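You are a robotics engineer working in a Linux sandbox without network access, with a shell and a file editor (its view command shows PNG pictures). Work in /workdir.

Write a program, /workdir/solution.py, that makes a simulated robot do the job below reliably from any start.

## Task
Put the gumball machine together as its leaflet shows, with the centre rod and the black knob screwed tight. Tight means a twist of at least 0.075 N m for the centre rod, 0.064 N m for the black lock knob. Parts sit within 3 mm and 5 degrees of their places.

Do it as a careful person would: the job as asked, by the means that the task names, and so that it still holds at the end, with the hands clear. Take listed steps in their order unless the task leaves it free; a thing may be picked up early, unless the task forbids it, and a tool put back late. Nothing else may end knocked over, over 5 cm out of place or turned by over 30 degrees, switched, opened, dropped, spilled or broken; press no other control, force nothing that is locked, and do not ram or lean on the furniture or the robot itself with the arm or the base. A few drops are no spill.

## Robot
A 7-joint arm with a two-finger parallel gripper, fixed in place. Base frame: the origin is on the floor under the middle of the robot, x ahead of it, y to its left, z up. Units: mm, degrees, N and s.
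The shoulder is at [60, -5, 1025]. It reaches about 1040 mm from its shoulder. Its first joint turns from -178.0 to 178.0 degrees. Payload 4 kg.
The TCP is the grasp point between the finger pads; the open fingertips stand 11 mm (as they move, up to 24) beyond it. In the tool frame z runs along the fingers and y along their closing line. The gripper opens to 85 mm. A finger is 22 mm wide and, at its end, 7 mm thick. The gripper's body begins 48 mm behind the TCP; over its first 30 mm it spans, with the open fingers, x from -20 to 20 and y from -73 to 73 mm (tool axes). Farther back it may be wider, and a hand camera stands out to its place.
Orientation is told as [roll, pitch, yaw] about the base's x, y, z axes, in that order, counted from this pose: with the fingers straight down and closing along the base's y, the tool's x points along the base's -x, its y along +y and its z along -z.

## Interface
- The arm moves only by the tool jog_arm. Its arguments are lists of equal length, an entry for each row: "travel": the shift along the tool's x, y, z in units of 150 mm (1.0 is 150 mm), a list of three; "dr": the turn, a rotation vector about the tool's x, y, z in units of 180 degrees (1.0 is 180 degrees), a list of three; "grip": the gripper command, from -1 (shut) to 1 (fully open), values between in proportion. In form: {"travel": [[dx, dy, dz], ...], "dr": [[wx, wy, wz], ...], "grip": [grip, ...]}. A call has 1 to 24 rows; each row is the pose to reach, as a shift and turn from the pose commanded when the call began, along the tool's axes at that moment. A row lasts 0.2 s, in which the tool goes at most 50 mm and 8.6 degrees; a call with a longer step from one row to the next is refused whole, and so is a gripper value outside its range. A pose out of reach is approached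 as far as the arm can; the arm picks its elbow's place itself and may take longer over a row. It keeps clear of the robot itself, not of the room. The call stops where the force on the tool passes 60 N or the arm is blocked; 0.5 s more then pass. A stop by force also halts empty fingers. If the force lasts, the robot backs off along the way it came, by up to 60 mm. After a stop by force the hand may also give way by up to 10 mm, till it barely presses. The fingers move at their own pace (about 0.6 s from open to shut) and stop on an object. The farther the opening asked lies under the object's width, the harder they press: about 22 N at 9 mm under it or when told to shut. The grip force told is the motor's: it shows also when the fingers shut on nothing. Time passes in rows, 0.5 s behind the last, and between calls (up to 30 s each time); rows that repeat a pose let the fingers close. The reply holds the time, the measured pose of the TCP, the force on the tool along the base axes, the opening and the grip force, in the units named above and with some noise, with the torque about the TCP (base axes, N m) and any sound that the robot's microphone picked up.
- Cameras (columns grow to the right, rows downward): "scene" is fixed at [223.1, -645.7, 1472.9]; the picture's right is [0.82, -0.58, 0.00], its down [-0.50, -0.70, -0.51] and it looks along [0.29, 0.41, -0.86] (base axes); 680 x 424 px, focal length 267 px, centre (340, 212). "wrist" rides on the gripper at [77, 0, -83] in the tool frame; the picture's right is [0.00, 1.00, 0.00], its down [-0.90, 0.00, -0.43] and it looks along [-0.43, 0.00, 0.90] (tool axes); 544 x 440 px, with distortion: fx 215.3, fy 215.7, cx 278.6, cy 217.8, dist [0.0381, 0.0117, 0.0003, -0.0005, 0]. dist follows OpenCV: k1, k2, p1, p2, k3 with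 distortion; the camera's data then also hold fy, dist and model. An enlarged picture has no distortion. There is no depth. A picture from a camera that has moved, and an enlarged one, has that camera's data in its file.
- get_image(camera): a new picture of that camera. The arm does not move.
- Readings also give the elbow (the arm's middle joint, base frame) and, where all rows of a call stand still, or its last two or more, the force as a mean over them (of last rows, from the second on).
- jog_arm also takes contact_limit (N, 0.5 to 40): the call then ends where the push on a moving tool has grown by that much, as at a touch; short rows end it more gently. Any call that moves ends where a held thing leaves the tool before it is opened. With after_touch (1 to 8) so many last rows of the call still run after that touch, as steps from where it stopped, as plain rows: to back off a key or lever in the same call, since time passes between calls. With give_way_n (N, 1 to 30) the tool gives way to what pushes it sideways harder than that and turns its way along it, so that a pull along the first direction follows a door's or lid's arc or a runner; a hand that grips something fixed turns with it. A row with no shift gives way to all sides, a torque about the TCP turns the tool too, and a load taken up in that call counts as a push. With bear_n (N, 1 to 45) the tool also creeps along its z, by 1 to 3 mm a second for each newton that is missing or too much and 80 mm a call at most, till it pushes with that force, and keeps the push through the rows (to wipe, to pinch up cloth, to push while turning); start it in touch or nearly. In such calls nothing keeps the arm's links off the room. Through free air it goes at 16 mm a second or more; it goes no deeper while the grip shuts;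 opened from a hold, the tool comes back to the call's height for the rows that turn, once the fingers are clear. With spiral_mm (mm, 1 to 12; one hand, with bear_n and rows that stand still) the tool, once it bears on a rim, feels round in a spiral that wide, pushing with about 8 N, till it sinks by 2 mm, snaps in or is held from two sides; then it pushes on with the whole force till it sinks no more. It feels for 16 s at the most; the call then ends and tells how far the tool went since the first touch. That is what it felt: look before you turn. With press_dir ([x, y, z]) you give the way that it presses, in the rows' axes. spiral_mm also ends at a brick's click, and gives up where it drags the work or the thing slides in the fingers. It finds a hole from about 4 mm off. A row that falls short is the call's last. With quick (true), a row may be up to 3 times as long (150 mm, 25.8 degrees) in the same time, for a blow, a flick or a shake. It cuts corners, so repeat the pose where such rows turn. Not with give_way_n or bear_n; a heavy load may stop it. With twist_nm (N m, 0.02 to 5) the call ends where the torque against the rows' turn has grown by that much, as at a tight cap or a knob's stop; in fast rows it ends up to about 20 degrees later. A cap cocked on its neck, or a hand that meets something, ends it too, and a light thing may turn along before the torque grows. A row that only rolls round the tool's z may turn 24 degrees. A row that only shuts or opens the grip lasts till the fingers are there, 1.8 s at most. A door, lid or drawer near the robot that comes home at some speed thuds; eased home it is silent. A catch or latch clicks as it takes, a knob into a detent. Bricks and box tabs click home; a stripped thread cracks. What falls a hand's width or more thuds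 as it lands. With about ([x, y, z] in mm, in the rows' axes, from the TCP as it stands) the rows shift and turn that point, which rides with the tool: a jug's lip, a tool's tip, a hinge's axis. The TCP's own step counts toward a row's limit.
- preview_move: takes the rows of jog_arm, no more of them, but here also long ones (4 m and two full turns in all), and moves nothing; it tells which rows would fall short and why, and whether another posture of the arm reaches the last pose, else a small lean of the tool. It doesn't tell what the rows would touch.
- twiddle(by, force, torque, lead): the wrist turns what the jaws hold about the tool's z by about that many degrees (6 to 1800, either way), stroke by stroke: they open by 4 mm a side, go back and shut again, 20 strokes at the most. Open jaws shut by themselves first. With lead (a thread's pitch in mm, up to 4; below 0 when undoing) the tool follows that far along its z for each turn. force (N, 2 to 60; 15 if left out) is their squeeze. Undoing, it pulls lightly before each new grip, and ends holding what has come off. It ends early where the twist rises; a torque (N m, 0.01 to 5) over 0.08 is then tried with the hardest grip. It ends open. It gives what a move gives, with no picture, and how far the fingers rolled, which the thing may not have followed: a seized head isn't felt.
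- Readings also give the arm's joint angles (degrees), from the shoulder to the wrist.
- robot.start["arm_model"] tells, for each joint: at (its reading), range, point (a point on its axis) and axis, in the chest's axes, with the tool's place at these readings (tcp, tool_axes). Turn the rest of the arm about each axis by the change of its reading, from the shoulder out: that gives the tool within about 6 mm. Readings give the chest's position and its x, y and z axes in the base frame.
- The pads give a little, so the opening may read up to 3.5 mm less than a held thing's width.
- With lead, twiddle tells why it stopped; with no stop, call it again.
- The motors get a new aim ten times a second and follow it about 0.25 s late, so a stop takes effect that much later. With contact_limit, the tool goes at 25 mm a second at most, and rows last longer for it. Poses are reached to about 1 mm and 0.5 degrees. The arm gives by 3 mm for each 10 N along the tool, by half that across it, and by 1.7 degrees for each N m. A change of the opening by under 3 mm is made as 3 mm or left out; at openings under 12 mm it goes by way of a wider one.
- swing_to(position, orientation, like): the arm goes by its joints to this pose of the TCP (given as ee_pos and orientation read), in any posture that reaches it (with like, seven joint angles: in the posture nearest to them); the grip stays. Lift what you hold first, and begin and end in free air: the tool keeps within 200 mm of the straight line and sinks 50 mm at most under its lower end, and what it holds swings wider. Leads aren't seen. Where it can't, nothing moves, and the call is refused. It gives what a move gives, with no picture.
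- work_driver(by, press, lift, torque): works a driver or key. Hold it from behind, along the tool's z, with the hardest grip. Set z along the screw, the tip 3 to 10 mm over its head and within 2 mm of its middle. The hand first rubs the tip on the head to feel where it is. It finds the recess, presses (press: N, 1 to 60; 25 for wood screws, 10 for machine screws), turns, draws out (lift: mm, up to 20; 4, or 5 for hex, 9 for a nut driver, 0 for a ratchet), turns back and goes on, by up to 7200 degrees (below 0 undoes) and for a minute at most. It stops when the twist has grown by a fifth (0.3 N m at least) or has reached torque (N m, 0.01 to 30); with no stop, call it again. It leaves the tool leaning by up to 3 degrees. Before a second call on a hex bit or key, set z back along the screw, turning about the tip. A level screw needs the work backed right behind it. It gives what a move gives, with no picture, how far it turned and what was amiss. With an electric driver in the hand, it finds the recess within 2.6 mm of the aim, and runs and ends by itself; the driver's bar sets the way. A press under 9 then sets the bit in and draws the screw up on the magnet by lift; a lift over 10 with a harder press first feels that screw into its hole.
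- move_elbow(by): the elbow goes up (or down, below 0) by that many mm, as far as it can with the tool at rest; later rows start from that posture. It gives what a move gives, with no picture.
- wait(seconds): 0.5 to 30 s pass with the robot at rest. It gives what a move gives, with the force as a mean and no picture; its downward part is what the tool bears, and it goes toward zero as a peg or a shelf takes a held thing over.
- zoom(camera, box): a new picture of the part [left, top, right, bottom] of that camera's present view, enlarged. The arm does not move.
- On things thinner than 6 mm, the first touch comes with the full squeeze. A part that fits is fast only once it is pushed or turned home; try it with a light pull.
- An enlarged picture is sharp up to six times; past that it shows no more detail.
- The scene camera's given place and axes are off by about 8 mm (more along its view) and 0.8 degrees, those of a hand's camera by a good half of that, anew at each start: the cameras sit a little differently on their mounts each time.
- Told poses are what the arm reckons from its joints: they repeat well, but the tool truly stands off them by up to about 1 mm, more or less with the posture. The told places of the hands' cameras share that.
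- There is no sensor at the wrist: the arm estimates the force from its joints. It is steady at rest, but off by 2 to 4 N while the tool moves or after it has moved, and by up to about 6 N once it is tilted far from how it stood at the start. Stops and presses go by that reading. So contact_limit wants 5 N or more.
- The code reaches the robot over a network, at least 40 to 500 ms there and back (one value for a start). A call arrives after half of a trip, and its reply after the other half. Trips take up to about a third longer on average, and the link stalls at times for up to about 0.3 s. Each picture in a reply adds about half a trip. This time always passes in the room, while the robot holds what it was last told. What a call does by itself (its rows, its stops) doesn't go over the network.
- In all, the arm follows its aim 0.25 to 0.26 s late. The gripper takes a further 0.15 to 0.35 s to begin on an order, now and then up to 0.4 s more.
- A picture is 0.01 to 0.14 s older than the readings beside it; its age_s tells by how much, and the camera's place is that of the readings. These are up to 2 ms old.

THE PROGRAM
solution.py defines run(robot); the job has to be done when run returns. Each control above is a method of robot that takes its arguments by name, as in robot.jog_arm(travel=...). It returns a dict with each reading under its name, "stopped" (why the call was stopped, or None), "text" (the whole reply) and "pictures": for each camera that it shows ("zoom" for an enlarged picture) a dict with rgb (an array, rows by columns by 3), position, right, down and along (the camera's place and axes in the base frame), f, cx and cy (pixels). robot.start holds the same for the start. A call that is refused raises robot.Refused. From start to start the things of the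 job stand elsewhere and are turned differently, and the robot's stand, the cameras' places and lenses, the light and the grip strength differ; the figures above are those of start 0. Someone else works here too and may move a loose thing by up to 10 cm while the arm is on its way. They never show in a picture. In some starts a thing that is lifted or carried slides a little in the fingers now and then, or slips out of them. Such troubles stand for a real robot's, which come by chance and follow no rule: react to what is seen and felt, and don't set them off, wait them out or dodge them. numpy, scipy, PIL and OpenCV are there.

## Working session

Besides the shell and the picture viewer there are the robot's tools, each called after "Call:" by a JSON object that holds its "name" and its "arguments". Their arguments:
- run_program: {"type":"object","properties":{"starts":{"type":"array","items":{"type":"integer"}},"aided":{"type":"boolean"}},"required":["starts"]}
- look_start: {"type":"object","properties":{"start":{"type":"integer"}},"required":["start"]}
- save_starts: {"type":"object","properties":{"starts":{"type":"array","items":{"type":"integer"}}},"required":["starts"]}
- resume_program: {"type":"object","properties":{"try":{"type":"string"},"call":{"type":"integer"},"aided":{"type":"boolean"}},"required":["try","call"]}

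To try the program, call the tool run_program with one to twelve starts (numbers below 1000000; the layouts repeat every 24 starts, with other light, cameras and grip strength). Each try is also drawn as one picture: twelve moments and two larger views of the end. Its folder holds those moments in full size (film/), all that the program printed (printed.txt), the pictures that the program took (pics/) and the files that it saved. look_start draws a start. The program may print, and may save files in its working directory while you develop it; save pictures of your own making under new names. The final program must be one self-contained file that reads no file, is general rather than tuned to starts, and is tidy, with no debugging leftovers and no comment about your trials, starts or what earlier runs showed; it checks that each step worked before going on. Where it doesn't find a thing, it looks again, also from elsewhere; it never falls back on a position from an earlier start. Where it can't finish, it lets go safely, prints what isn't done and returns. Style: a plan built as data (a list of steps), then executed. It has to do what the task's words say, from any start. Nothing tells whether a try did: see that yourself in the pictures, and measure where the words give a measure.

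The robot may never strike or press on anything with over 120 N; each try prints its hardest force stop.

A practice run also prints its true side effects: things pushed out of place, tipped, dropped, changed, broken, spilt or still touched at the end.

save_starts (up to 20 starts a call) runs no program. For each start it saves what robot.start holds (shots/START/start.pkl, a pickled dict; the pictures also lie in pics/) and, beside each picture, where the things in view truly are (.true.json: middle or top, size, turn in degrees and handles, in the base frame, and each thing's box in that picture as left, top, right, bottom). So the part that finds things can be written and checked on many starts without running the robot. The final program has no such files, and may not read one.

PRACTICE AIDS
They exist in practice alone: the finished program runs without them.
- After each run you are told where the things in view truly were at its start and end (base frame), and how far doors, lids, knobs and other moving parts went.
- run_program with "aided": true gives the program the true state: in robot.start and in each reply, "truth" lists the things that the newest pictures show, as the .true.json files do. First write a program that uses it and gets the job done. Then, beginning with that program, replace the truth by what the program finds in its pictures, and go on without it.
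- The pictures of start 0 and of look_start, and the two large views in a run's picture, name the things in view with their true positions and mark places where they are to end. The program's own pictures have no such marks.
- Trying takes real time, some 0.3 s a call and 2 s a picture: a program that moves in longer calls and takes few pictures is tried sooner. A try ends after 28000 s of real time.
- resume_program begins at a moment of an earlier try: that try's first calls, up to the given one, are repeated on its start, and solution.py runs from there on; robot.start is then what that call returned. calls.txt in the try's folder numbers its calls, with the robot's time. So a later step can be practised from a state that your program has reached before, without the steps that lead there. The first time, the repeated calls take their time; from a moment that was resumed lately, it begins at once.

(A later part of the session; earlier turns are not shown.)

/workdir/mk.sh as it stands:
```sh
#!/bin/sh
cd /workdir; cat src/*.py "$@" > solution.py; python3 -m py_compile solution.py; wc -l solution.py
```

```bash
cd /workdir; cat src/e_room.py src/f_grasps.py
```

```text
# ------------------------------------------------------------------------------------ room

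TRAYS = ("first tray", "second tray")
FURNISHINGS = (*TRAYS, "leaflet")
FRONT_PARTS = ("chute", "coin mechanism")
IN_HOLDERS = (*FRONT_PARTS, "centre rod")
PLAINEST_FIRST = ("hopper", "lid", "dosing wheel", "brush plate", "coin mechanism", "globe", "chute", "knob",
                  "centre rod")
TRAY_FLOOR = 4
GRID = 6
TIGHT, AMPLE = 1.5, 8
SIDESTEPS = [0 * Z] + [toward(angle) * step for step in (40, 110) for angle in range(0, 360, 60)]


def askew(name, pose):
    return lean_of(pose) > (10 if name in FRONT_PARTS else 3.5)


class Room:
    """What is known to stand on the table, and the ways past it."""

    def __init__(self):
        self.table = 740.0              # a common height, until the camera has measured it
        self.things = {}
        self.machine = ["body"]         # the things that have been put together
        self.lost = {}                  # where each missing thing was last known to be
        self.ground = np.zeros((0, 3))  # places on the trays and between them
        self.bare = np.zeros(0)         # how far around each of them nothing unknown lies

    def others(self, *names):
        return [thing for name, thing in self.things.items() if name not in names]

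    def blinds(self, *names):
        return [(thing.shape, thing.pose, 0.0) for thing in self.others(*names, "globe", *FURNISHINGS)]

    def trays(self):
        return [self.things[name] for name in TRAYS if name in self.things]

    def lose(self, name):
        self.lost[name] = self.things.pop(name).middle

    def on_machine(self, pose):
        return pose[2, 3] > self.table + 9 and length((pose - self.things["body"].pose)[:2, 3]) < 55

    def move_machine(self, pose):
        step = pose @ inverse(self.things["body"].pose)
        for name in self.machine:
            self.things[name].pose = step @ self.things[name].pose

    def refit(self, name, pose, views, spread=5.0):
        """Fits a thing that rests near a pose to the views that show it; its height takes two of them."""
        shape = SHAPES[name]
        if name in FURNISHINGS:
            return fit(shape, pose, views, (3 * spread, 3 * spread, 0, 0, 0, spread), self.blinds(name))
        views = [view for view in views if view.shows(view.project(apply(pose, shape.centre)))]
        depth = float(len(views) > 1)
        if askew(name, pose):
            return fit(shape, pose, views, spread * np.array([1, 1, depth, depth, depth, 1]), self.blinds(name))
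        pitch = 2 * spread * depth * (name in FRONT_PARTS and not self.on_machine(pose))
        yaw = 1.4 * spread * bool(shape.period)
        return fit(shape, pose, views, (spread, spread, min(spread, 4) * depth, pitch, 0, yaw), self.blinds(name),
                   axes=pose @ shift(shape.centre), give=(spread, spread, 2 * depth, max(pitch, 0.2), 0.2, yaw))

    def locate(self, name, views):
        """Searches views for a thing, wherever it lies; tells whether it was found."""
        shape = SHAPES[name]
        large = name == "body" or name in FURNISHINGS
        rest = shift(Z * (self.table + (0 if large else 8 if name == "centre rod" else 2.5)))
        taken = self.others(name) if large else self.others(name, *TRAYS)
        guesses = distinct(shape, [guess for view in views for guess in scan(shape, rest, view, taken, coarse=name in FURNISHINGS)], 6)
        poses = [pose for _, pose in guesses]
        if shape.disc:
            poses = [best_turned(shape, self.refit(name, pose, views).pose, views, 8) for pose in poses[:2]]
        fits = [self.refit(name, pose, views) for pose in poses]
        fits = [found for found in fits if found.seen > 0.4 and found.support > shape.faint + 0.02
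                and all(Thing(shape, found.pose).room_to(thing, 0) > -3.4 for thing in taken)]

        def likelihood(found):
            away = length(place_of(found.pose - self.things["body"].pose))
            return found.support ** 2 * found.merit * np.exp(-away / 300) if name in FURNISHINGS else found.support

        if fits:
            self.things[name] = Thing(shape, max(fits, key=likelihood).pose)
        return bool(fits)

    def fit_fallen(self, name, views, level):
        """The best fit, if any, of a part that lies on a level in any attitude; the first view is from above."""
        shape, blinds = SHAPES[name], self.blinds(name)
        taken = self.others(name, *TRAYS) if level == self.table else []

        def raised_best(pose):
            back = views[0].eye - apply(pose, shape.centre)
            return max((judge(shape, shift(back * up / back[2]) @ pose, views, blinds, 9) for up in (-2, 4, 10, 17)),
                       key=lambda found: found.support)

        def possible(part):
            return -4 < part.bottom - level < 35 and all(part.room_to(thing, 0) > -3.4 for thing in taken + self.trays())

        def improved(poses, spread):
            poses = [best_turned(shape, pose, views, 8, blinds) if shape.disc else pose for pose in poses]
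            fits = [fit(shape, pose, views, (spread,) * 3 + (2.5 * spread,) * 3, blinds) for pose in poses]
            return sorted((found for found in fits if possible(Thing(shape, found.pose))), key=lambda found: -found.merit)

        guesses = [guess for rest in shape.attitudes()
                   for guess in scan(shape.lying(rest), raised(rest, level + 2), views[0], taken, 2, coarse=True)]
        fits = [raised_best(pose) for _, pose in sorted(guesses, key=lambda guess: -guess[0])[:120]]
        fits = improved([found.pose for found in sorted(fits, key=lambda found: -found.support)[:16]], 5)
        twins = [found.pose @ turn(axis * 180, shape.solids[0, :3]) for found in fits[:2] for axis in (X, Y, Z)]
        return next(iter(improved([found.pose for found in fits[:5]] + twins, 3)), None)

    def map_ground(self, views):
        """Lays a grid over the space between the known things, and notes how bare it looks."""
        outline = np.vstack([thing.points[:, :2] for thing in self.others("leaflet")])
        (x0, y0), (x1, y1) = outline.min(0) - GRID, outline.max(0) + GRID
        grid = np.mgrid[x0:x1:GRID, y0:y1:GRID, self.table:self.table + 1]
        places = grid.reshape(3, -1).T
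        for tray in self.trays():
            places[tray.covers(places), 2] += TRAY_FLOOR
        bare = np.min([view.busy(places, 3) for view in views], 0) < 0.22
        for thing in self.others(*IN_HOLDERS, *FURNISHINGS):
            bare |= thing.covers(places, 12)
        bare &= Delaunay(outline).find_simplex(places[:, :2]) >= 0
        self.ground, self.bare = places, distance_transform_edt(bare.reshape(grid.shape[1:3])).ravel() * GRID

    def crowding(self, ghosts, ignored, yielding=()):
        """What it costs that things pass so near to others; infinite if one that stays is in the way."""
        cost = 0.0
        for name, thing in self.things.items():
            room = AMPLE if name in ignored else min(ghost.room_to(thing, AMPLE) for ghost in ghosts)
            if room < TIGHT and name not in yielding:
                return np.inf
            cost += 10 if room < TIGHT else (AMPLE - room) / 3
        return cost

    def clearance(self, movers, pose, cap):
        """The least room that things riding with a pose have to all others and to the table."""
        movers = [Thing(mover.shape, pose @ mover.pose) for mover in movers]
        return min([cap] + [mover.bottom - self.table for mover in movers]
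                   + [mover.room_to(thing, cap) for mover in movers for thing in self.others()])

    def route(self, start, goal, movers):
        """Poses that lead to a goal clear of all things, as low as will do."""
        ends = [(place_of(end), self.clearance(movers, end, 16) - 1.5) for end in (start, goal)]

        def free(a, b):
            return all(reachable(pose, 6) and self.clearance(movers, pose, 16)
                       > min(most, *(room + slope * length(place_of(pose) - place) for place, room in ends))
                       for pose in path(a, b, 12, 8))

        def way_up(end, level):
            tops = (drawn_in(shift(offset) @ raised(end, max(level - end[2, 3], 0))) for offset in SIDESTEPS)
            return next(([top] for top in tops if free(end, top)), None)

        for most, slope in ((14, 0.1), (3, 0.0)):
            if free(start, goal):
                return [goal]
            for level in np.arange(min(start[2, 3], goal[2, 3]) + 25, self.table + 420, 25):
                first = way_up(start, level)
                last = first and way_up(goal, level)
                if last and free(*first, *last):
                    return [*first, *last, goal]
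        return None

# ---------------------------------------------------------------------------------- grasps

HOVER = 22
STEEPEST_TILT = 62


@dataclass(eq=False)
class Grasp:
    hand: np.ndarray        # the hand's pose in the part's frame
    width: float            # of the part between the pads
    opening: float          # of the fingers as they come and go
    drawback: float         # how much less sure it is than the best
    seats: bool             # whether it also serves to seat the part
    slanting: bool = False  # whether the hand comes along its fingers rather than along the part's axis

    @property
    def way(self):
        return -self.hand[:3, 2] if self.slanting else Z

    def rise(self, shape):
        """How far back from the grasp the hand waits, with the fingertips clear of the part."""
        return (shape.skin @ self.way).max() - apply(self.hand, Z * finger_length(self.width)) @ self.way + HOVER

    def over(self, pose, height):
        """The hand's pose, drawn back from the grasp of the part at a pose."""
        return pose @ shift(self.way * height) @ self.hand

    def ends(self, pose, rise):
        lifted = [raised(pose @ self.hand, rise)] if self.slanting else []
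        return [self.over(pose, height) for height in (0, rise)] + lifted

    def ghosts(self, pose, rise):
        """The open hand on its way to the part at a pose."""
        return [Thing(hand_shape(round(self.opening)), self.over(pose, height))
                for height in np.linspace(0, rise, int(rise / 25) + 2)]

    def tilt(self, pose):
        return 180 - lean_of(pose @ self.hand)

    def clears_ground(self, part):
        """Whether the hand stays over the part's lowest point, and the more so the farther from the fingertips."""
        return self.tilt(part.pose) < STEEPEST_TILT and all(
            (apply(part.pose @ self.hand, skin)[:, 2] - part.bottom > np.clip(-skin[:, 2] / 6, 1.2, 10)).all()
            for skin in (hand_shape(round(opening)).skin for opening in (self.width, self.opening)))

    def clears_part(self, shape):
        return all(Thing(hand_shape(round(opening)), self.hand).room_to(Thing(shape, np.eye(4)), 1) > 0.5
                   for opening in (self.width + 2, self.opening))


def pinch(point, facing, tilt, width, spare, drawback, seats=True):
    """The grasp over a point that reaches down to that point's level."""
    aside = np.clip(tilt / 2, -5, 5)
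    tips = np.array(point) + Z * (11 - abs(aside)) * abs(np.sin(np.radians(tilt)))
    hand = hand_pose(tips, facing, tilt) @ shift((aside, 0, -finger_length(width)))
    return Grasp(hand, width, width + 2 * spare, drawback, seats)


def round_grasps(width, level, tilts, spare=7, seats=True):
    return [pinch(Z * level, facing, tilt, width, spare, tilt / 8, seats)
            for tilt in tilts for facing in range(0, 360, 15)]


def front_grasps(width, levels, setback, height):
    """By what stands out in front of the face plate, or, just to move the part, by the plate's top."""
    return ([pinch((0, -setback - 16 * np.cos(np.radians(tilt)), level), 90, tilt, width, 5, abs(tilt - 19) / 10 + rank)
             for rank, level in enumerate(levels) for tilt in (19, 14, 26)]
            + [pinch((0, -2, height - 12), facing, tilt, 5, 7, 1 + abs(tilt) / 10, seats=False)
               for facing in (0, 180) for tilt in (0, 15, -15)])


GRASPS = {
    "body": round_grasps(16, 101, [0]),
    "chute": front_grasps(34, (4, 8), 11, 35),
    "coin mechanism": front_grasps(10, (9, 15), 12, 47),
    "hopper": [pinch(toward(facing + side) * 54.2 + Z * 8, facing, tilt, 5, 7, tilt / 8)
               for tilt in (0, 15) for facing in range(0, 360, 15) for side in (90, -90)],
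    "dosing wheel": round_grasps(29.5, 11.5, (0, 8, 15, 22, 30)),
    "brush plate": round_grasps(40, 4.7, (0, 8, 15, 22)),
    "centre rod": round_grasps(16, 59, [0]),
    "globe": round_grasps(58, 97.5, (0, 6, 12, 18)),
    "lid": round_grasps(26, 17, (0, 8, 15, 22)),
    "knob": round_grasps(28.5, 2.5, [0], 5) + round_grasps(28.5, 9.5, (0, 15), 5, seats=False),
}

# Where a part that has fallen over can be pinched: the point, the closing line and the width.
PINCHES = {
    "chute": [((0, -16, 10), X, 34), ((0, -2, 9), X, 60), ((0, -2, 26), X, 60),
              *(((x, -2, z), Y, 5) for x, z in ((-25, 18), (25, 18), (0, 30)))],
    "coin mechanism": [((0, -19, 16), X, 10), ((0, -2, 12), X, 60), ((0, -2, 35), X, 60),
                       *(((x, -2, z), Y, 5) for x, z in ((-24, 12), (24, 12), (-24, 35), (24, 35), (0, 41)))],
    "centre rod": [(Z * z, toward(angle), width) for z, width in ((55, 16), (12, 14), (88, 8), (106, 8), (120, 8))
                   for angle in range(0, 180, 15)],
    "knob": [(Z * 7, toward(angle), 28.5) for angle in range(0, 180, 15)],
}
# How far that point lies from the middle of the pads' width, and from their ends.
BITES = ((0, 9), (0, 6), (3, 5.5), (5, 4.5), (6, 3.5), (6.5, 2.5))


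def slanting_grasps(name, part):
    """The grasps of a fallen part from all sides, each as full as the ground and the part allow."""
    for point, across, width in PINCHES.get(name, ()):
        for closing, swivel in product((across, -across), range(0, 360, 8)):
            fingers = apply(turn(closing * swivel), Z)
            frame = shift(point)
            frame[:3, :3] = np.c_[np.cross(closing, fingers), closing, fingers]
            up = np.sign((part.pose @ frame)[2, 0])
            grasps = (Grasp(frame @ shift((up * aside, 0, depth - finger_length(width))), width, width + 11, rank * 0.4,
                            seats=name == "centre rod" and width > 15, slanting=True) for rank, (aside, depth) in enumerate(BITES))
            yield from islice((grasp for grasp in grasps if grasp.clears_ground(part) and grasp.clears_part(part.shape)), 1)


def leaning_in(grasp, lean):
    """The part's attitude when it leans so as to take that much off the hand's tilt."""
    return turn(unit(tilt_of(grasp.hand)) * -lean)


def upright_grasps(name, part):
    if not askew(name, part.pose):
        return GRASPS[name]
    return [grasp for grasp in GRASPS[name] if lean_of(part.pose) < 40 and grasp.clears_ground(part)]
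```

```bash
cd /workdir; cat src/g_plans.py
```

```text
# -------------------------------------------------------------------------------- planning

@dataclass
class Step:
    part: str
    seat: tuple             # its place in the body's frame
    entry: float            # the height over that place at which it meets the machine
    onto: str = "body"      # the thing that it is lined up with
    twist: float = 0.0      # N m at which it counts as tight, if it is screwed on


PLAN = [
    Step("chute", (0, -48.6, 12), 82.5),
    Step("coin mechanism", (0, -48.6, 47), 47.5),
    Step("hopper", (0, 0, 95), 34),
    Step("dosing wheel", (0, 0, 99), 30),
    Step("brush plate", (0, 0, 109), 20),
    Step("centre rod", (0, 0, 119.3), 9.7, twist=0.075),
    Step("globe", (0, 0, 111.5), 135, onto="hopper"),
    Step("lid", (0, 0, 209.3), 37, onto="centre rod"),
    Step("knob", (0, 0, 236.6), 9.7, onto="centre rod", twist=0.064),
]
OVER_ENTRY = 10
CLEAR_OF_RIMS = 10
PITCH, THREAD = 1.25, 7.5


def step_for(part):
    return next(step for step in PLAN if step.part == part)


@lru_cache(maxsize=None)
def machine_shape(count):
    """The body with the parts of so many steps in their places; the glass is left out."""
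    placed = [(SHAPES[step.part], step.seat) for step in PLAN[:count] if step.part != "globe"]
    placed.append((SHAPES["body"], (0, 0, 0)))
    top, others = (np.vstack([moved(shift(seat), getattr(shape, kind)) for shape, seat in placed])
                   for kind in ("top", "others"))
    solids = np.vstack([shape.solids + (*seat, 0, 0, 0, 0, 0) for shape, seat in placed])
    hidden = Shape(solids).hides(top[:, :3], Z * 450, -0.1)
    return Shape(solids, [top[~hidden]], [top[hidden], others], period=360, disc=count > len(FRONT_PARTS), faint=0.33)


@dataclass
class Move:
    cost: float
    grasp: Grasp
    stops: list             # the poses that the part is taken to
    ghosts: list            # what must have room for it


def awkwardness(*poses):
    """How near poses come to the limits of the arm; infinite beyond them."""
    if not all(map(reachable, poses)):
        return np.inf
    return max((roll_of(pose) / 120) ** 2 + (max(length(wrist_of(pose)) - 690, 0) / 25) ** 2
               + (max(25 - posture_for(pose)[5], 0) / 10) ** 2 + (max(150 - lean_of(pose), 0) / 20) ** 2 for pose in poses)


def cheapest(moves, surcharge):
    """The move that costs least with its surcharge, which is worked out only as far as needed."""
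    best = None
    for move in sorted(moves, key=lambda move: move.cost):
        if move.cost >= (best.cost if best else np.inf):
            break
        move.cost += surcharge(move)
        if move.cost < (best.cost if best else np.inf):
            best = move
    return best


class Planner:
    """Works out how things can be moved in a room."""

    def __init__(self, room):
        self.room = room
        self.failed = []        # poses at which the fingers met something unforeseen

    def movable(self):
        return [name for name in PLAINEST_FIRST
                if name in self.room.things and name not in (*self.room.machine, "centre rod")]

    def in_the_way(self, move, name):
        return [other for other in self.movable() if other != name
                and min(ghost.room_to(self.room.things[other], AMPLE) for ghost in move.ghosts) < TIGHT]

    def taking(self, name, pose, yielding=(), grasps=upright_grasps):
        """The moves that take hold of a thing at a pose, the cheapest first."""
        room, shape = self.room, SHAPES[name]
        moves = []
        for grasp in grasps(name, Thing(shape, pose)):
            rise = grasp.rise(shape)
            cost = grasp.drawback + awkwardness(*grasp.ends(pose, rise))
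            gaps = [gap_between(pose @ grasp.hand, failed) for failed in self.failed]
            if cost < np.inf and not any(distance < 12 and angle < 20 for distance, angle in gaps):
                ghosts = grasp.ghosts(pose, rise)
                cost += room.crowding(ghosts, [name, *room.machine * int(room.on_machine(pose))], yielding)
                moves.append(Move(cost, grasp, [], ghosts))
        return sorted((move for move in moves if move.cost < np.inf), key=lambda move: move.cost)

    def leaving(self, name, takes, goals, rise, ignored, yielding=()):
        """The best move that goes on from one of some takes to one of some goals."""
        def surcharge(move):
            ghosts = [*move.grasp.ghosts(move.stops[0], rise), Thing(SHAPES[name], move.stops[0])]
            move.ghosts = move.ghosts + ghosts
            return self.room.crowding(ghosts, [name, *ignored], yielding)

        return cheapest((Move(take.cost + awkwardness(*take.grasp.ends(goal, rise)), take.grasp, [goal], take.ghosts)
                         for take in takes for goal in goals
                         if not take.grasp.slanting or take.grasp.clears_ground(Thing(SHAPES[name], goal))), surcharge)

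    def seating(self, step, takes, body=None, yielding=()):
        """The best move that goes on from one of some takes to the part's seat."""
        body = self.room.things["body"].pose if body is None else body
        seats = [body @ standing(step.seat, spin) for spin in range(0, 360, SHAPES[step.part].period or 15)]
        return self.leaving(step.part, [take for take in takes if take.grasp.seats], seats,
                            step.entry + OVER_ENTRY, self.room.machine, yielding)

    def fetching(self, step, yielding):
        """The best move that takes a part from where it lies to its seat."""
        pose = self.room.things[step.part].pose
        grasps = slanting_grasps if step.part == "centre rod" and lean_of(pose) > 15 else upright_grasps
        return self.seating(step, self.taking(step.part, pose, yielding, grasps), yielding=yielding)

    def spots(self, name, keep_clear, size):
        """Poses on bare ground at which a part has room and is easy to take, the best first."""
        room, shape = self.room, SHAPES[name]
        others = [*room.others(name, *TRAYS), *keep_clear]
        bare = room.bare - size
        places, bare = room.ground[bare > 2], bare[bare > 2]
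        gaps = KDTree(np.vstack([other.points for other in others])).query(places + Z * shape.centre[2])[0]
        costs = (length(places - place_of(room.things["body"].pose)) / 150 + abs(reach_to(places) - 580) / 60
                 - np.minimum(bare, 15) / 5 - np.minimum(gaps - size, 50) / 8)
        places = places[np.argsort(costs)]
        while len(places):
            pose = standing(places[0], bearing(places[0] - SHOULDER) - 90) @ shift(-shape.centre * (1, 1, 0))
            if all(Thing(shape, pose).room_to(other, 6) > 5 for other in others):
                yield pose
            places = places[length(places - places[0]) > 15]

    def parking(self, name, takes, keep_clear=()):
        """A move that goes on from one of some takes to a free spot, from which the part can be seated."""
        shape = SHAPES[name]
        for spot in islice(self.spots(name, keep_clear, shape.high[0]), 40):
            for yaws in ([0], [-40, 40], [-80, 80]) if shape.period == 360 else [range(0, 360, 30)]:
                goals = [turn(Z * yaw, apply(spot, shape.centre)) @ spot for yaw in yaws]
                move = self.leaving(name, takes[:12], goals, HOVER + shape.high[2], ())
                if move and any(take.grasp.seats for take in self.taking(name, move.stops[0])):
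                    return move
        return None

    def righting(self, name, takes, keep_clear=()):
        """A move that leaves a fallen part standing on a free spot.

        Where the hand cannot tilt that far, and for the rod, which cannot stand, the part is laid
        down crosswise to the arm, where the next grasp can do it.
        """
        shape, options = SHAPES[name], []
        for take, lean in product(takes, (*range(0, 50, 6), 90)):
            part = Thing(shape, leaning_in(take.grasp, lean))
            stands = name != "centre rod" and shape.rights_itself(part.pose)
            if (stands or lean == 90) and take.grasp.clears_ground(part):
                options.append((take.cost + lean / 4 + (take.grasp.tilt(part.pose) / 35) ** 2, take, part, stands))
        options.sort(key=lambda option: option[0])
        for limit, spot in product((5, np.inf), islice(self.spots(name, keep_clear, 0.9 * shape.radius), 15)):
            centre = apply(spot, shape.centre * (1, 1, 0))
            for _, take, part, stands in options[:12]:
                rest = shift(centre - [*part.middle[:2], part.bottom]) @ part.pose
                goals = [turn(Z * yaw, centre) @ rest for yaw in range(0, 360, 20)]
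                goals = [goal for goal in goals if stands or 80 < angle_between(goal[:3, 2], centre - SHOULDER) < 125]
                move = self.leaving(name, [take], goals, take.grasp.rise(shape), ())
                if move and move.cost < take.cost + limit and (stands or self.can_right(name, move.stops[0])):
                    return move
        return None

    def can_right(self, name, pose):
        return any(take.grasp.clears_ground(Thing(SHAPES[name], leaning_in(take.grasp, 6)))
                   for take in self.taking(name, pose, (), slanting_grasps))

    def setting_aside(self, name, keep_clear):
        """The best move that takes a part from where it lies to a free spot."""
        pose = self.room.things[name].pose
        return (self.parking(name, self.taking(name, pose), keep_clear)
                or self.righting(name, self.taking(name, pose, (), slanting_grasps), keep_clear))

    def workability(self, body):
        """What the first and the last step cost with the body at a pose."""
        cost = 0.0
        for step in (PLAN[-1], PLAN[0]):
            takes = [Move(grasp.drawback, grasp, [], []) for grasp in GRASPS[step.part][:3]]
            move = self.seating(step, takes, body, self.movable())
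            if move is None:
                return np.inf
            cost += move.cost - 9 * len(self.in_the_way(move, step.part))
        return cost

    def shoving(self):
        """The best move that slides and turns the body to where it can be worked on."""
        room = self.room
        body = room.things["body"]
        takes = self.taking("body", body.pose, self.movable())

        def sweep(start, offset, spin):
            shares = np.linspace(0, 1, int(max(length(offset) / 15, abs(spin) / 9)) + 2)
            return [shift(offset * share) @ start @ turn(Z * spin * share) for share in shares]

        def surcharge(move):
            slid, goal = move.stops
            poses = sweep(body.pose, place_of(slid - body.pose), 0)
            cost = room.crowding([Thing(body.shape, pose) for pose in (goal, slid)], ["body", *self.movable()])
            cost += self.workability(goal) if cost < np.inf else 0
            if cost == np.inf:
                return cost
            spin = wrap(yaw_of(goal) - yaw_of(slid))
            turning = sweep(slid, 0 * Z, spin)
            if room.crowding([Thing(body.shape, pose) for pose in turning], ["body", *self.movable()]) > 2:
                turning = [raised(pose, CLEAR_OF_RIMS) for pose in turning]
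                cost += 3 + max(reach_to(place_of(slid)) - 590, 0) / 5
            move.stops = [slid, *turning, goal]
            move.grasp = min((take.grasp for take in takes),
                             key=lambda grasp: awkwardness(*(pose @ grasp.hand for pose in (body.pose, *turning[::3], goal))))
            move.ghosts = [Thing(body.shape, pose) for pose in poses[1:] + turning]
            move.ghosts += [Thing(hand_shape(30), pose @ move.grasp.hand) for pose in poses + turning]
            return cost + room.crowding(move.ghosts, ["body"], self.movable())

        moves = []
        for offset in np.mgrid[-130:131:10, -130:131:10, 0:1].reshape(3, -1).T if takes else ():
            slid = shift(offset) @ body.pose
            square = wrap(bearing(place_of(slid) - SHOULDER) - 90 - yaw_of(slid))
            for spin in {0, *(15 * round(wrap(square + aside) / 15) for aside in range(-45, 46, 15))}:
                cost = length(offset) / 40 + abs(spin) / 120 + abs(wrap(spin - square)) / 60
                moves.append(Move(cost, None, [slid, slid @ turn(Z * spin)], []))
        return cheapest(moves, surcharge)
```

```bash
cd /workdir; cat src/h_looking.py
```

```text
# --------------------------------------------------------------------------------- looking

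@dataclass
class Load(Thing):
    """A part in the fingers; its pose is in the hand's frame."""
    name: str
    grasp: Grasp
    doubts: int = 0         # how often in a row the camera has not made it out


class Looker:
    """Takes the hand about the room and keeps track of where things are."""

    def __init__(self, robot):
        self.arm = Arm(robot)
        self.room = Room()
        self.load = None

    def movers(self):
        hand = Thing(hand_shape(round(self.arm.opening)), np.eye(4))
        return [hand, self.load] if self.load else [hand]

    def travel(self, *goals):
        """Goes to the first of some poses that can be reached without touching anything."""
        if length(place_of(goals[0] - self.arm.pose)) > 50:
            self.straighten()
        self.go_to(goals)

    def go_to(self, goals):
        for goal in goals:
            if reachable(goal) and self.room.clearance(self.movers(), goal, 16) > TIGHT:
                route = self.room.route(self.arm.pose, goal, self.movers())
                if route:
                    return self.arm.move(*route, stride=25 if self.load else 40)
        raise Setback("no free way was found")

    def straighten(self, anyway=False):
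        """Brings the arm back to its elbow-up posture; a wrist that has folded over is swung back, high up."""
        arm = self.arm
        if anyway or arm.folded_over():
            say("STRAIGHTEN", arm.joints)  # DEV
            self.go_to([drawn_in(raised(arm.pose, self.room.table + height - arm.pose[2, 3])) for height in (400, 340)])
            arm.swing(home(bearing(place_of(arm.pose) - SHOULDER)))
        arm.raise_elbow()

    def get_clear(self):
        """Brings the hand up into free air; tells whether nothing held it back."""
        arm = self.arm
        for _ in range(12):
            if self.room.clearance(self.movers(), arm.pose, 16) > 6:
                break
            if arm.feel(drawn_in(raised(arm.pose, 15)), 5, limit=12):
                return False
        if max(abs(arm.joints[[4, 6]])) > 165:
            self.straighten(anyway=True)
        return True

    def held(self):
        return self.load and Thing(self.load.shape, self.arm.pose @ self.load.pose)

    def view(self, point, width):
        view = self.arm.view(point, width)
        view.load = self.held()
        return view

    def look(self, point, width, distance, aside=0, tilt=8, slant=0):
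        """Takes the camera over a point, or as near as there is room for, and pictures its surroundings."""
        facing = bearing(point - SHOULDER) + aside
        self.travel(*(self.arm.vantage(point, distance + farther, facing + spin, tilt, slant)
                      for farther in (0, 30, 60, 100, 150, 200) for spin in (0, 40, -40)))
        return self.view(point, width)

    def look_twice(self, thing, width, aside=0):
        """Pictures a thing from the left and from the right, the nearer side first."""
        side = np.sign(np.cross(thing.middle - SHOULDER, place_of(self.arm.pose) - thing.middle)[2]) or 1
        return [self.look(thing.middle, width, 200, aside, 15, slant) for slant in (22 * side, -22 * side)]

    def body_guesses(self):
        """Where the body was last seen, where the scene camera seems to show it, and other places in its view."""
        if "body" in self.room.things:
            yield place_of(self.room.things["body"].pose)
        rest = shift(Z * self.room.table)
        for _ in range(2):
            picture = self.arm.robot.get_image(camera="scene")["pictures"]["scene"]
            scene = View(picture, camera_pose(picture))
            yield from (place_of(pose) for _, pose in scan(SHAPES["body"], rest, scene, count=2))
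        for place in scene.onto_level(scene.size * [(0.5, 0.5), (0.35, 0.5), (0.65, 0.5), (0.5, 0.3)], rest[2, 3]):
            if 350 < reach_to(place) < 900:
                yield place

    def find_body(self):
        shape = SHAPES["body"]
        for place in self.body_guesses():
            if "body" not in self.room.things:
                self.arm.swing(home(bearing(place - SHOULDER)))
            view = self.look(place + Z * 94, 330, 300)
            found = max((fit(shape, pose, [view], (10, 10, 30, 0, 0, 6)) for _, pose in scan(shape, shift(place), view)),
                        key=lambda found: found.support)
            log("body", "body", found, found.pose, view)  # DEV
            if found.support > shape.faint:
                self.room.things["body"] = Thing(shape, found.pose)
                return
        raise Setback("the body was not found")

    def calibrate(self):
        """Measures the body, the table's height and the camera's place on the hand together."""
        body, arm = self.room.things["body"], self.arm
        views = [self.look(apply(body.pose, Z * 100), 150, distance, aside, tilt) for distance, aside, tilt in
                 ((200, 0, 0), (200, -95, 0), (210, -55, 35), (230, 0, 30), (210, 55, 35), (200, 95, 0))]
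        poses = [fit(body.shape, body.pose, [view], (12, 12, 12, 0, 0, 4), give=(12, 12, 12, 1, 1, 4)).pose
                 for view in views]
        front = max((0, 90, 180, 270), key=lambda yaw: sum(judge(body.shape, pose @ turn(Z * yaw), [view]).support
                                                           for pose, view in zip(poses, views)))
        poses = [pose @ turn(Z * front) for pose in poses]
        poses[0] = standing(place_of(poses[0]), yaw_of(poses[0]))
        mount = arm.mount
        for _ in range(2):
            mount, pose, error = calibrate(body.shape, poses, views, mount)
            fits = [fit(body.shape, pose, [view], (1.5, 1.5, 1.5, 0, 0, 1)) for view in views]
            poses = [found.pose for found in fits]
        say("calibrated", error, np.array([found.support * 100 for found in fits]))  # DEV
        if error > 1.2 or min(found.support for found in fits) < 0.3:
            raise Setback("the pictures of the body do not agree")
        arm.mount, body.pose, self.room.table = mount, pose, pose[2, 3]

    def find_furnishings(self):
        centre = place_of(self.room.things["body"].pose)
        outward = toward(bearing(centre - SHOULDER))
        for aside in (0, 40, -40):
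            missing = [name for name in FURNISHINGS if name not in self.room.things]
            views = [self.look(centre + outward * out, 2000, 420, aside, tilt)
                     for out, tilt in ((60, 28), (-60, 12)) if missing]
            for name in missing:
                self.room.locate(name, views)

    def overviews(self):
        """Sets of views that cover the trays and what lies between them, and then more of the table."""
        trays = self.room.trays()
        if len(trays) == 2:
            along = trays[0].pose[:3, 1]
            spots = [tray.middle + along * step for tray in trays for step in (-75, 75)]
            spots += [np.mean(spots, 0) + along * step for step in (-130, 130)]
            yield [self.look(spot, 320, 330) for spot in sorted(spots, key=lambda spot: bearing(spot - SHOULDER))]
        outward = bearing(self.room.things["body"].middle - SHOULDER)
        floor = np.array([*SHOULDER[:2], self.room.table])
        for angle in (0, -20, 20, -40, 40):
            yield [self.look(floor + toward(outward + angle) * out, 320, 330, 25, 15) for out in (420, 590, 760)]

    def survey(self, names):
        """Searches the table for parts until all are found."""
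        room = self.room
        for round_, views in enumerate(self.overviews()):
            names = [name for name in names if not room.locate(name, views)]
            if round_ == 0:
                room.map_ground(views)
                for name in set(TRAYS) & set(room.things):
                    room.things[name].pose = room.refit(name, room.things[name].pose, views, 2).pose
            if not names:
                return
        raise Missing(f"not found: {', '.join(names)}")

    def sight(self, name, views, spread):
        """Measures a part anew; tells whether it is still there, which a single view need not show as clearly."""
        thing = self.room.things[name]
        found = self.room.refit(name, thing.pose, views, spread)
        log("sight", name, found, thing.pose, *views, blinds=self.room.blinds(name))  # DEV
        if found.support < thing.shape.faint * (1 if len(views) > 1 else 0.8):
            self.room.lose(name)
            return False
        thing.pose = found.pose
        return True

    def likely_places(self, name):
        """Where to look for a lost part: on the machine, around its last place, and wherever it seems to stand."""
        def standing_in(views):
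            return [room.things.pop(name).middle * (1, 1, 0) + Z * room.table] if room.locate(name, views) else []

        def around(distance, step):
            places = [near + toward(angle) * distance for angle in range(0, 360, step)]
            return [place for place in places if 330 < reach_to(place) < 900]

        room = self.room
        near = room.lost[name] * (1, 1, 0) + Z * room.table
        seat = apply(room.things["body"].pose, step_for(name).seat)
        if length((seat - near)[:2]) < 70:
            yield seat
        yield from standing_in([self.look(near, 380, 340, 0, 12, slant) for slant in (15, -15)])
        yield near
        yield from around(130, 60)
        for views in self.overviews():
            yield from standing_in(views)
        yield from around(250, 30)

    def search_at(self, name, place):
        """Looks closely for a part at a place, and again where it seems to be; tells whether it was found."""
        shape, level = SHAPES[name], place[2]
        for _ in range(3):
            views = [self.look(place, 165 + shape.radius, 195 + shape.radius, 0, 12, slant) for slant in (0, 25, -25)]
            found = self.room.fit_fallen(name, views, level)
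            log("fallen", name, found or Fit(shift(place), 0, 0, 0), shift(place - shape.centre), *views, blinds=self.room.blinds(name))  # DEV
            if not found or found.support < shape.faint:
                return False
            part = Thing(shape, found.pose)
            if length((part.middle - place)[:2]) < 45:
                break
            place = part.middle
        if lean_of(part.pose) < 3.5:
            part.pose = standing(part.middle, yaw_of(part.pose)) @ shift(-shape.centre)
        if found.support > shape.sure and found.seen > 0.5:
            self.room.things[name] = part
            say("SHOW found", name, part.middle, "lean", lean_of(part.pose))  # DEV
        return name in self.room.things

    def find(self, name):
        """Makes sure where a part is, and how it lies."""
        part = self.room.things.get(name)
        if part and self.sight(name, self.look_twice(part, part.shape.radius + 120), 6):
            return
        for place in self.likely_places(name):
            try:
                if self.search_at(name, place):
                    return
            except Setback:
                self.get_clear()
        raise Missing(f"the {name} was not found")

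    def measure_machine(self):
        """Measures the machine from three sides; tells whether it is near its known place."""
        room = self.room
        shape, known = machine_shape(len(room.machine) - 1), room.things["body"].pose
        blinds = room.blinds(*room.machine)
        views = [self.look(apply(known, shape.centre), 2 * shape.radius, shape.high[2] / 2 + 190, aside, tilt)
                 for aside, tilt in ((-60, 28), (0, 15), (60, 28))]
        pose = best_turned(shape, known, views, 4, blinds)
        fits = [fit(shape, pose @ turn(Z * yaw), views, (5, 5, 0, 0, 0, 4), blinds) for yaw in range(0, 360, 90)]
        found = max(fits, key=lambda found: found.support)
        say("fronts", np.array([each.support * 100 for each in fits]))  # DEV
        log("machine", len(room.machine) - 1, found, known, *views, blinds=blinds)  # DEV
        if found.support > shape.faint:
            room.move_machine(found.pose)
        return found.support > shape.faint

    def find_machine(self):
        """Searches around its known place for the machine."""
        room = self.room
        shape = machine_shape(len(room.machine) - 1)
        for distance, aside in ((240, 0), (320, 40), (320, -40)):
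            known = room.things["body"].pose
            view = self.look(apply(known, Z * shape.high[2]), distance + 100, distance, aside)
            found = max((fit(shape, pose, [view], (6, 6, 0, 0, 0, 6))
                         for _, pose in scan(shape, known, view, room.others(*room.machine, *TRAYS))),
                        key=lambda found: found.support)
            log("seek", len(room.machine) - 1, found, known, view)  # DEV
            if found.support > 0.8 * shape.faint:
                room.move_machine(found.pose)
                if self.measure_machine():
                    return
        raise Setback("the machine was not found")

    def check_machine(self):
        if not self.measure_machine():
            self.find_machine()
```

```bash
cd /workdir; cat src/i_handling.py src/j_assembly.py
```

```text
# -------------------------------------------------------------------------------- handling

class Handler(Looker):
    """Takes hold of things and puts them down."""

    def __init__(self, robot):
        super().__init__(robot)
        self.planner = Planner(self.room)

    def close_view(self, thing):
        return self.view(thing.middle, thing.shape.radius + 100)

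    def take(self, name, grasp):
        """Closes the fingers on a thing, after a last look at it."""
        arm, thing = self.arm, self.room.things[name]
        rise = grasp.rise(thing.shape)
        arm.open_to(grasp.opening)
        self.travel(grasp.over(thing.pose, rise))
        if name == "body":
            self.line_up("body", Z * 129, 20)
        elif not self.sight(name, [self.close_view(thing)], 3):
            raise Setback(f"the {name} is not where it was")
        goal = thing.pose @ grasp.hand
        arm.trim(grasp.over(thing.pose, rise - HOVER + 6))
        blocked = arm.feel(goal, 3) and place_of(arm.pose - goal) @ thing.pose[:3, :3] @ grasp.way > 1.5
        if not blocked:
            arm.open_to(0)
        say("closed", arm.opening - grasp.width, "off", place_of(arm.pose) - place_of(goal), blocked)  # DEV
        if blocked or abs(arm.opening - grasp.width) > 3:
            self.planner.failed.append(goal)
            arm.open_to(grasp.opening)
            arm.feel(grasp.over(thing.pose, rise), 5, limit=15)
            raise Setback(f"the fingers did not get hold of the {name}")

    def hold(self, name, grasp):
        self.take(name, grasp)
        part = self.room.things.pop(name)
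        self.load = Load(part.shape, inverse(self.arm.pose) @ part.pose, name, grasp)

    def pick(self, name, grasp):
        self.hold(name, grasp)
        if self.room.on_machine(self.held().pose):
            self.lift_off(step_for(name))
        else:
            self.arm.move(raised(self.arm.pose, 30), stride=6)
        self.check_load()

    def lift_off(self, step):
        """Takes the held part back off the machine, without lifting the machine."""
        arm, start = self.arm, self.arm.pose
        for _ in range(3 * bool(step.twist)):
            arm.twiddle(by=-1800, force=40, lead=-PITCH)
            if self.holds():
                break
        top = self.room.things["body"].pose[2, 3] + step.seat[2] + step.entry + OVER_ENTRY
        if arm.feel(raised(arm.pose, max(top - self.held().pose[2, 3], 10)), 3, limit=9):
            arm.move(shift(place_of(start - arm.pose)) @ arm.pose, stride=3)
            self.let_go()
            raise Setback(f"the {step.part} is stuck")

    def holds(self):
        return abs(self.arm.opening - self.load.grasp.width) < 3.5

    def check_load(self):
        """Measures how the part sits in the fingers."""
        arm, load, part = self.arm, self.load, self.held()
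        view = self.close_view(part)
        for spread in ((3, 1.5, 3, 2, 4, 3), (10, 2, 10, 4, 15, 6)):
            found = fit(load.shape, part.pose, [view], spread, self.room.blinds(), axes=arm.pose @ shift(Z * 18),
                        give=(3, 3, 3, 0.3, 0.3, 0.3), trust=1.15)
            log("held", load.name, found, part.pose, view, blinds=self.room.blinds())  # DEV
            if found.support > load.shape.faint + 0.05:
                break
        if not self.holds() or found.support < 0.85 * load.shape.faint:
            load.doubts += 1
            raise Setback(f"the {load.name} is not in the fingers as it was")
        load.pose, load.doubts = inverse(arm.pose) @ found.pose, 0

    def let_go(self):
        arm, load, part = self.arm, self.load, self.held()
        self.room.things[load.name] = part
        self.load = None
        arm.open_to(load.grasp.opening)
        way = part.pose[:3, :3] @ load.grasp.way
        clear = shift(way * (load.grasp.rise(load.shape) - HOVER + 4)) @ arm.pose
        arm.move(clear, drawn_in(raised(clear, HOVER)), stride=10)

    def put_down(self, spot):
        load = self.load

        def over(height):
            return raised(spot @ inverse(load.pose), height)

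        self.travel(over(40 if load.doubts else 25))
        if not load.doubts:
            self.check_load()
            self.arm.trim(over(20))
        self.arm.feel(over(-1.5), 2)
        self.let_go()
        if load.doubts or lean_of(spot) > 10:
            self.room.lose(load.name)

    def present_hold(self):
        return [Move(0.0, replace(self.load.grasp, hand=inverse(self.load.pose)), [], [])]

    def set_aside(self, name, keep_clear=()):
        """Puts a part, from the table or from the fingers, where it is out of the way and easy to take."""
        planner = self.planner
        if self.load:
            move = (planner.righting if self.load.grasp.slanting else planner.parking)(name, self.present_hold(), keep_clear)
        else:
            self.find(name)
            move = planner.setting_aside(name, keep_clear)
        if move is None:
            planner.failed.clear()
            raise Setback(f"the {name} cannot be set aside")
        say("aside", name, place_of(move.stops[0]), move.grasp.seats, "lean", lean_of(move.stops[0]), "w", move.grasp.width, "tilts", move.grasp.tilt(self.held().pose if self.load else self.room.things[name].pose), move.grasp.tilt(move.stops[0]), "cost", move.cost)  # DEV
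        if not self.load:
            self.pick(name, move.grasp)
        self.put_down(move.stops[0])
        self.find(name)

    def shove_body(self, move):
        """Slides the body by its post, with a part of its weight taken up, and turns it just off the table."""
        arm, room = self.arm, self.room
        self.take("body", move.grasp)
        in_hand = inverse(arm.pose) @ room.things["body"].pose
        try:
            slid, *turning, goal = (stop @ inverse(in_hand) for stop in move.stops)
            arm.move(raised(arm.pose, 3), raised(slid, 3), stride=5)
            say("slid", place_of(arm.pose) - place_of(slid), arm.force)  # DEV
            arm.move(*(raised(pose, 8) for pose in (slid, *turning)), stride=3)
            say("shoved", place_of(arm.pose @ in_hand) - place_of(move.stops[-1]), arm.force)  # DEV
        finally:
            rest = arm.pose @ in_hand
            rest = standing([*rest[:2, 3], room.table], yaw_of(rest))
            arm.move(rest @ inverse(in_hand), stride=2)
            arm.open_to(move.grasp.opening)
            room.move_machine(rest)
            arm.move(raised(arm.pose, move.grasp.rise(SHAPES["body"])), stride=10)
        self.check_machine()

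    def line_up(self, name, point, reach):
        """Measures, from the edges around a point of it, how far a thing of the machine is off its known place."""
        mark, blinds = self.room.things[name], self.room.blinds(name)
        view = self.view(apply(mark.pose, point), 90 + reach)
        found = fit(mark.shape.around(point, reach), mark.pose, [view], (3, 3, 0, 0, 0, 0), blinds)
        log("mark", name, found, mark.pose, view, blinds=blinds)  # DEV
        if found.support < 0.28:
            self.find_machine()
            raise Setback("the machine is not where it was")
        return place_of(found.pose) - place_of(mark.pose)

    def recover(self):
        """Finds out whether the fingers still hold their load, and gets the hand clear, without a load that is stuck."""
        if self.load:
            self.arm.open_to(0)
            if not self.holds():
                self.room.lost[self.load.name] = self.held().middle
                self.load = None
        start = self.arm.pose
        if not self.get_clear() and self.load and self.room.on_machine(self.held().pose):
            self.arm.move(start, stride=3)
            self.let_go()


# -------------------------------------------------------------------------------- assembly

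ATTEMPTS = 12
NUDGES = ((0, 0), (0, -1.2), (1.2, 0), (-1.2, 0), (0, 1.2))


class Assembler(Handler):
    """Carries out the steps of the plan."""

    def measure_body(self):
        self.find_body()
        self.calibrate()

    def find_parts(self):
        self.find_furnishings()
        self.survey([name for name in PLAINEST_FIRST if name not in self.room.things])
        for name in ("centre rod", "globe"):
            self.find(name)

    def take_stock(self, wanted=None):
        """Sets aside a load that is of no use, and looks for what has got lost."""
        if self.load and (self.load.name != wanted or self.load.doubts > 1):
            self.set_aside(self.load.name)
        for name in PLAINEST_FIRST:
            if name not in self.room.things and not self.load:
                self.find(name)

    def station_body(self):
        """Sees to it that the body stands where all of its seats can be reached."""
        self.take_stock()
        for _ in range(5):
            say("workability", self.planner.workability(self.room.things["body"].pose))  # DEV
            if self.planner.workability(self.room.things["body"].pose) < 7:
                return
            move = self.planner.shoving()
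            if move is None:
                break
            say("shove", move.cost, place_of(move.stops[-1] - self.room.things["body"].pose), yaw_of(move.stops[-1]), move.stops[1][2, 3] - self.room.table)  # DEV
            if not self.make_way(move, "body"):
                self.shove_body(move)
        raise Setback("there is no room to work on the body")

    def make_way(self, move, name):
        """Sets aside a part that is in the way of a move; tells whether there was one."""
        blockers = self.planner.in_the_way(move, name)
        if blockers:
            self.set_aside(blockers[0], move.ghosts)
        return bool(blockers)

    def fetch(self, step):
        """Picks up a step's part in a way in which it can be seated."""
        for _ in range(6):
            move = self.planner.fetching(step, self.planner.movable())
            if move is None:
                self.set_aside(step.part)
            elif not self.make_way(move, step.part):
                say("grasp", move.cost, "roll", roll_of(move.ghosts[0].pose), "tilt", 180 - lean_of(move.grasp.hand))  # DEV
                return self.pick(step.part, move.grasp)
        raise Setback(f"there is no way to take the {step.part}")

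    def approach(self, step):
        """Brings the part over its seat; gives the seat's pose as it is seen from there."""
        load, things = self.load, self.room.things
        move = self.planner.seating(step, self.present_hold())
        if move is None:
            self.set_aside(step.part)
            raise Setback(f"the {step.part} cannot be seated as it is held")
        seat, mark = move.stops[0], things[step.onto]
        if step.part in FRONT_PARTS:
            mouth, reach = np.array(step.seat) + Z * step.entry, 45
        else:
            mouth, reach = Z * mark.shape.high[2], 60 if step.onto == "hopper" else 20
            seat[:2, 3] = apply(mark.pose, mouth)[:2]
        over = raised(seat @ inverse(load.pose), step.entry + OVER_ENTRY)
        back = toward(facing_of(over)) * -(load.shape.high[0] + 12) * (step.part != "globe")
        self.travel(*(shift(back * share + Z * up) @ over for share in (1, 0.5) for up in (0, 25)), over)
        seat = shift(self.line_up(step.onto, mouth, reach)) @ seat
        self.travel(raised(seat @ inverse(load.pose), step.entry + OVER_ENTRY - 3))
        self.check_load()
        return seat

    def lower(self, step, seat):
        """Lowers the part into its seat, or onto its thread, feeling about if it catches."""
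        arm, front = self.arm, step.part in FRONT_PARTS

        def over(height):
            funnel = Y * -1.3 * (front and height > step.entry - 4)
            offset = np.array([*nudge, 0]) * (height > step.entry - 4) + funnel + Z * height
            return seat @ shift(offset) @ inverse(self.load.pose)

        def height():
            return self.held().pose[2, 3] - seat[2, 3]

        for nudge in NUDGES:
            arm.trim(over(step.entry + 3))
            for level, stride in ((step.entry - 3, 1.2), (step.entry - 9, 1.5), (4, 4), (-2, 1.2)):
                if level < height() and arm.feel(over(level), stride):
                    break
            say("down to", height(), "force", arm.force)  # DEV
            if not front:
                self.check_load()
            aside = length((self.held().pose - seat)[:2, 3])
            if (height() < step.entry - 0.8 and aside < 2) if step.twist else height() < 2:
                return
            arm.move(raised(arm.pose, step.entry + 6 - height()), stride=5)
            self.check_load()
        raise Setback(f"the {step.part} catches")

    def square_up(self, step):
        """Takes a new hold, along its axis, of a part that stands on its thread."""
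        self.let_go()
        part = self.room.things[step.part]
        part.pose = standing(place_of(part.pose))
        takes = [take for take in self.planner.taking(step.part, part.pose) if take.grasp.seats]
        if not takes:
            raise Setback(f"the {step.part} cannot be taken along its axis")
        self.hold(step.part, takes[0].grasp)

    def screw(self, step, seat):
        """Turns the part home, to twice the twist that is asked for."""
        if lean_of(self.load.pose) < 175 or length(self.load.pose[:2, 3]) > 3:
            self.square_up(step)
        advance, tight = 0.0, False
        for _ in range(6):
            if not tight and advance < THREAD + 3:
                angle, tight = self.arm.twiddle(by=1080, force=15, torque=2 * step.twist, lead=PITCH)
                advance += angle / 360 * PITCH
        height = self.held().pose[2, 3] - seat[2, 3]
        say("screwed", tight, advance, height, self.arm.joints)  # DEV
        self.arm.unwind()
        if not tight or advance < THREAD - 1.5 and height > 3:
            self.lift_off(step)
            raise Setback(f"the {step.part} did not come tight in its place")
        self.load.pose = inverse(self.arm.pose) @ seat

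    def sits_right(self, step):
        part = self.room.things[step.part]
        rest = inverse(self.room.things["body"].pose @ shift(step.seat)) @ part.pose
        off = apply(rest, part.shape.centre) - part.shape.centre
        if length(off) < 20: say("rests", off, lean_of(rest), wrap(yaw_of(rest), part.shape.period or 1))  # DEV
        return length(off) < 3.2 and max(lean_of(rest), abs(wrap(yaw_of(rest), part.shape.period or 1))) < 4.5

    def inspect(self, step):
        """Makes sure that the part rests in its place."""
        part = self.room.things[step.part]
        aside = np.clip(roll_of(self.arm.pose), -90, 90) * (step.part in FRONT_PARTS)
        for _ in range(2):
            if not self.sight(step.part, self.look_twice(part, part.shape.radius + 100, aside), 2):
                break
            if self.sits_right(step):
                return
            self.check_machine()
        raise Setback(f"the {step.part} does not sit right")

    def insert(self, step):
        """Takes the held part to its place; one that is screwed on is checked by feel, any other by sight."""
        seat = self.approach(step)
        self.lower(step, seat)
        if step.twist:
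            self.screw(step, seat)
        self.let_go()
        if not step.twist:
            self.inspect(step)

    def assemble(self, step):
        say("==", step.part)  # DEV
        self.take_stock(step.part)
        if not self.load:
            self.find(step.part)
            if step.twist or not self.sits_right(step):
                self.fetch(step)
        if self.load:
            self.insert(step)
        self.room.machine.append(step.part)

    def withdraw(self):
        """Puts down what is still held, and takes the hand well away."""
        if self.load and not self.persist(partial(self.set_aside, self.load.name)) and self.load:
            self.arm.feel(raised(self.arm.pose, self.room.table - self.held().bottom), 4)
            self.let_go()
        self.travel(home(bearing(place_of(self.arm.pose) - SHOULDER)))

    def persist(self, action):
        """Does something, and tries again after a setback; tells whether it was done."""
        used = 0
        while used < ATTEMPTS:
            try:
                if used:
                    self.recover()
                action()
                return True
            except (Setback, self.arm.robot.Refused) as setback:
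                say("SETBACK", setback)  # DEV
                print(f"Setback: {setback}.")
                used += getattr(setback, "attempts", 1)
        return False


def run(robot):
    assembler = Assembler(robot)
    plan = [("measure the body", assembler.measure_body),
            ("find the parts", assembler.find_parts),
            ("make room around the body", assembler.station_body),
            *((f"fit the {step.part}", partial(assembler.assemble, step)) for step in PLAN)]
    while plan and assembler.persist(plan[0][1]):
        plan.pop(0)
    assembler.persist(assembler.withdraw)
    print("Not done: " + "; ".join(name for name, _ in plan) + "." if plan else "The machine is put together.")
```

```bash
cd /workdir; cp -r src tmp/src_031; ./mk.sh dev/tail.py
```

```text
2206 solution.py
```

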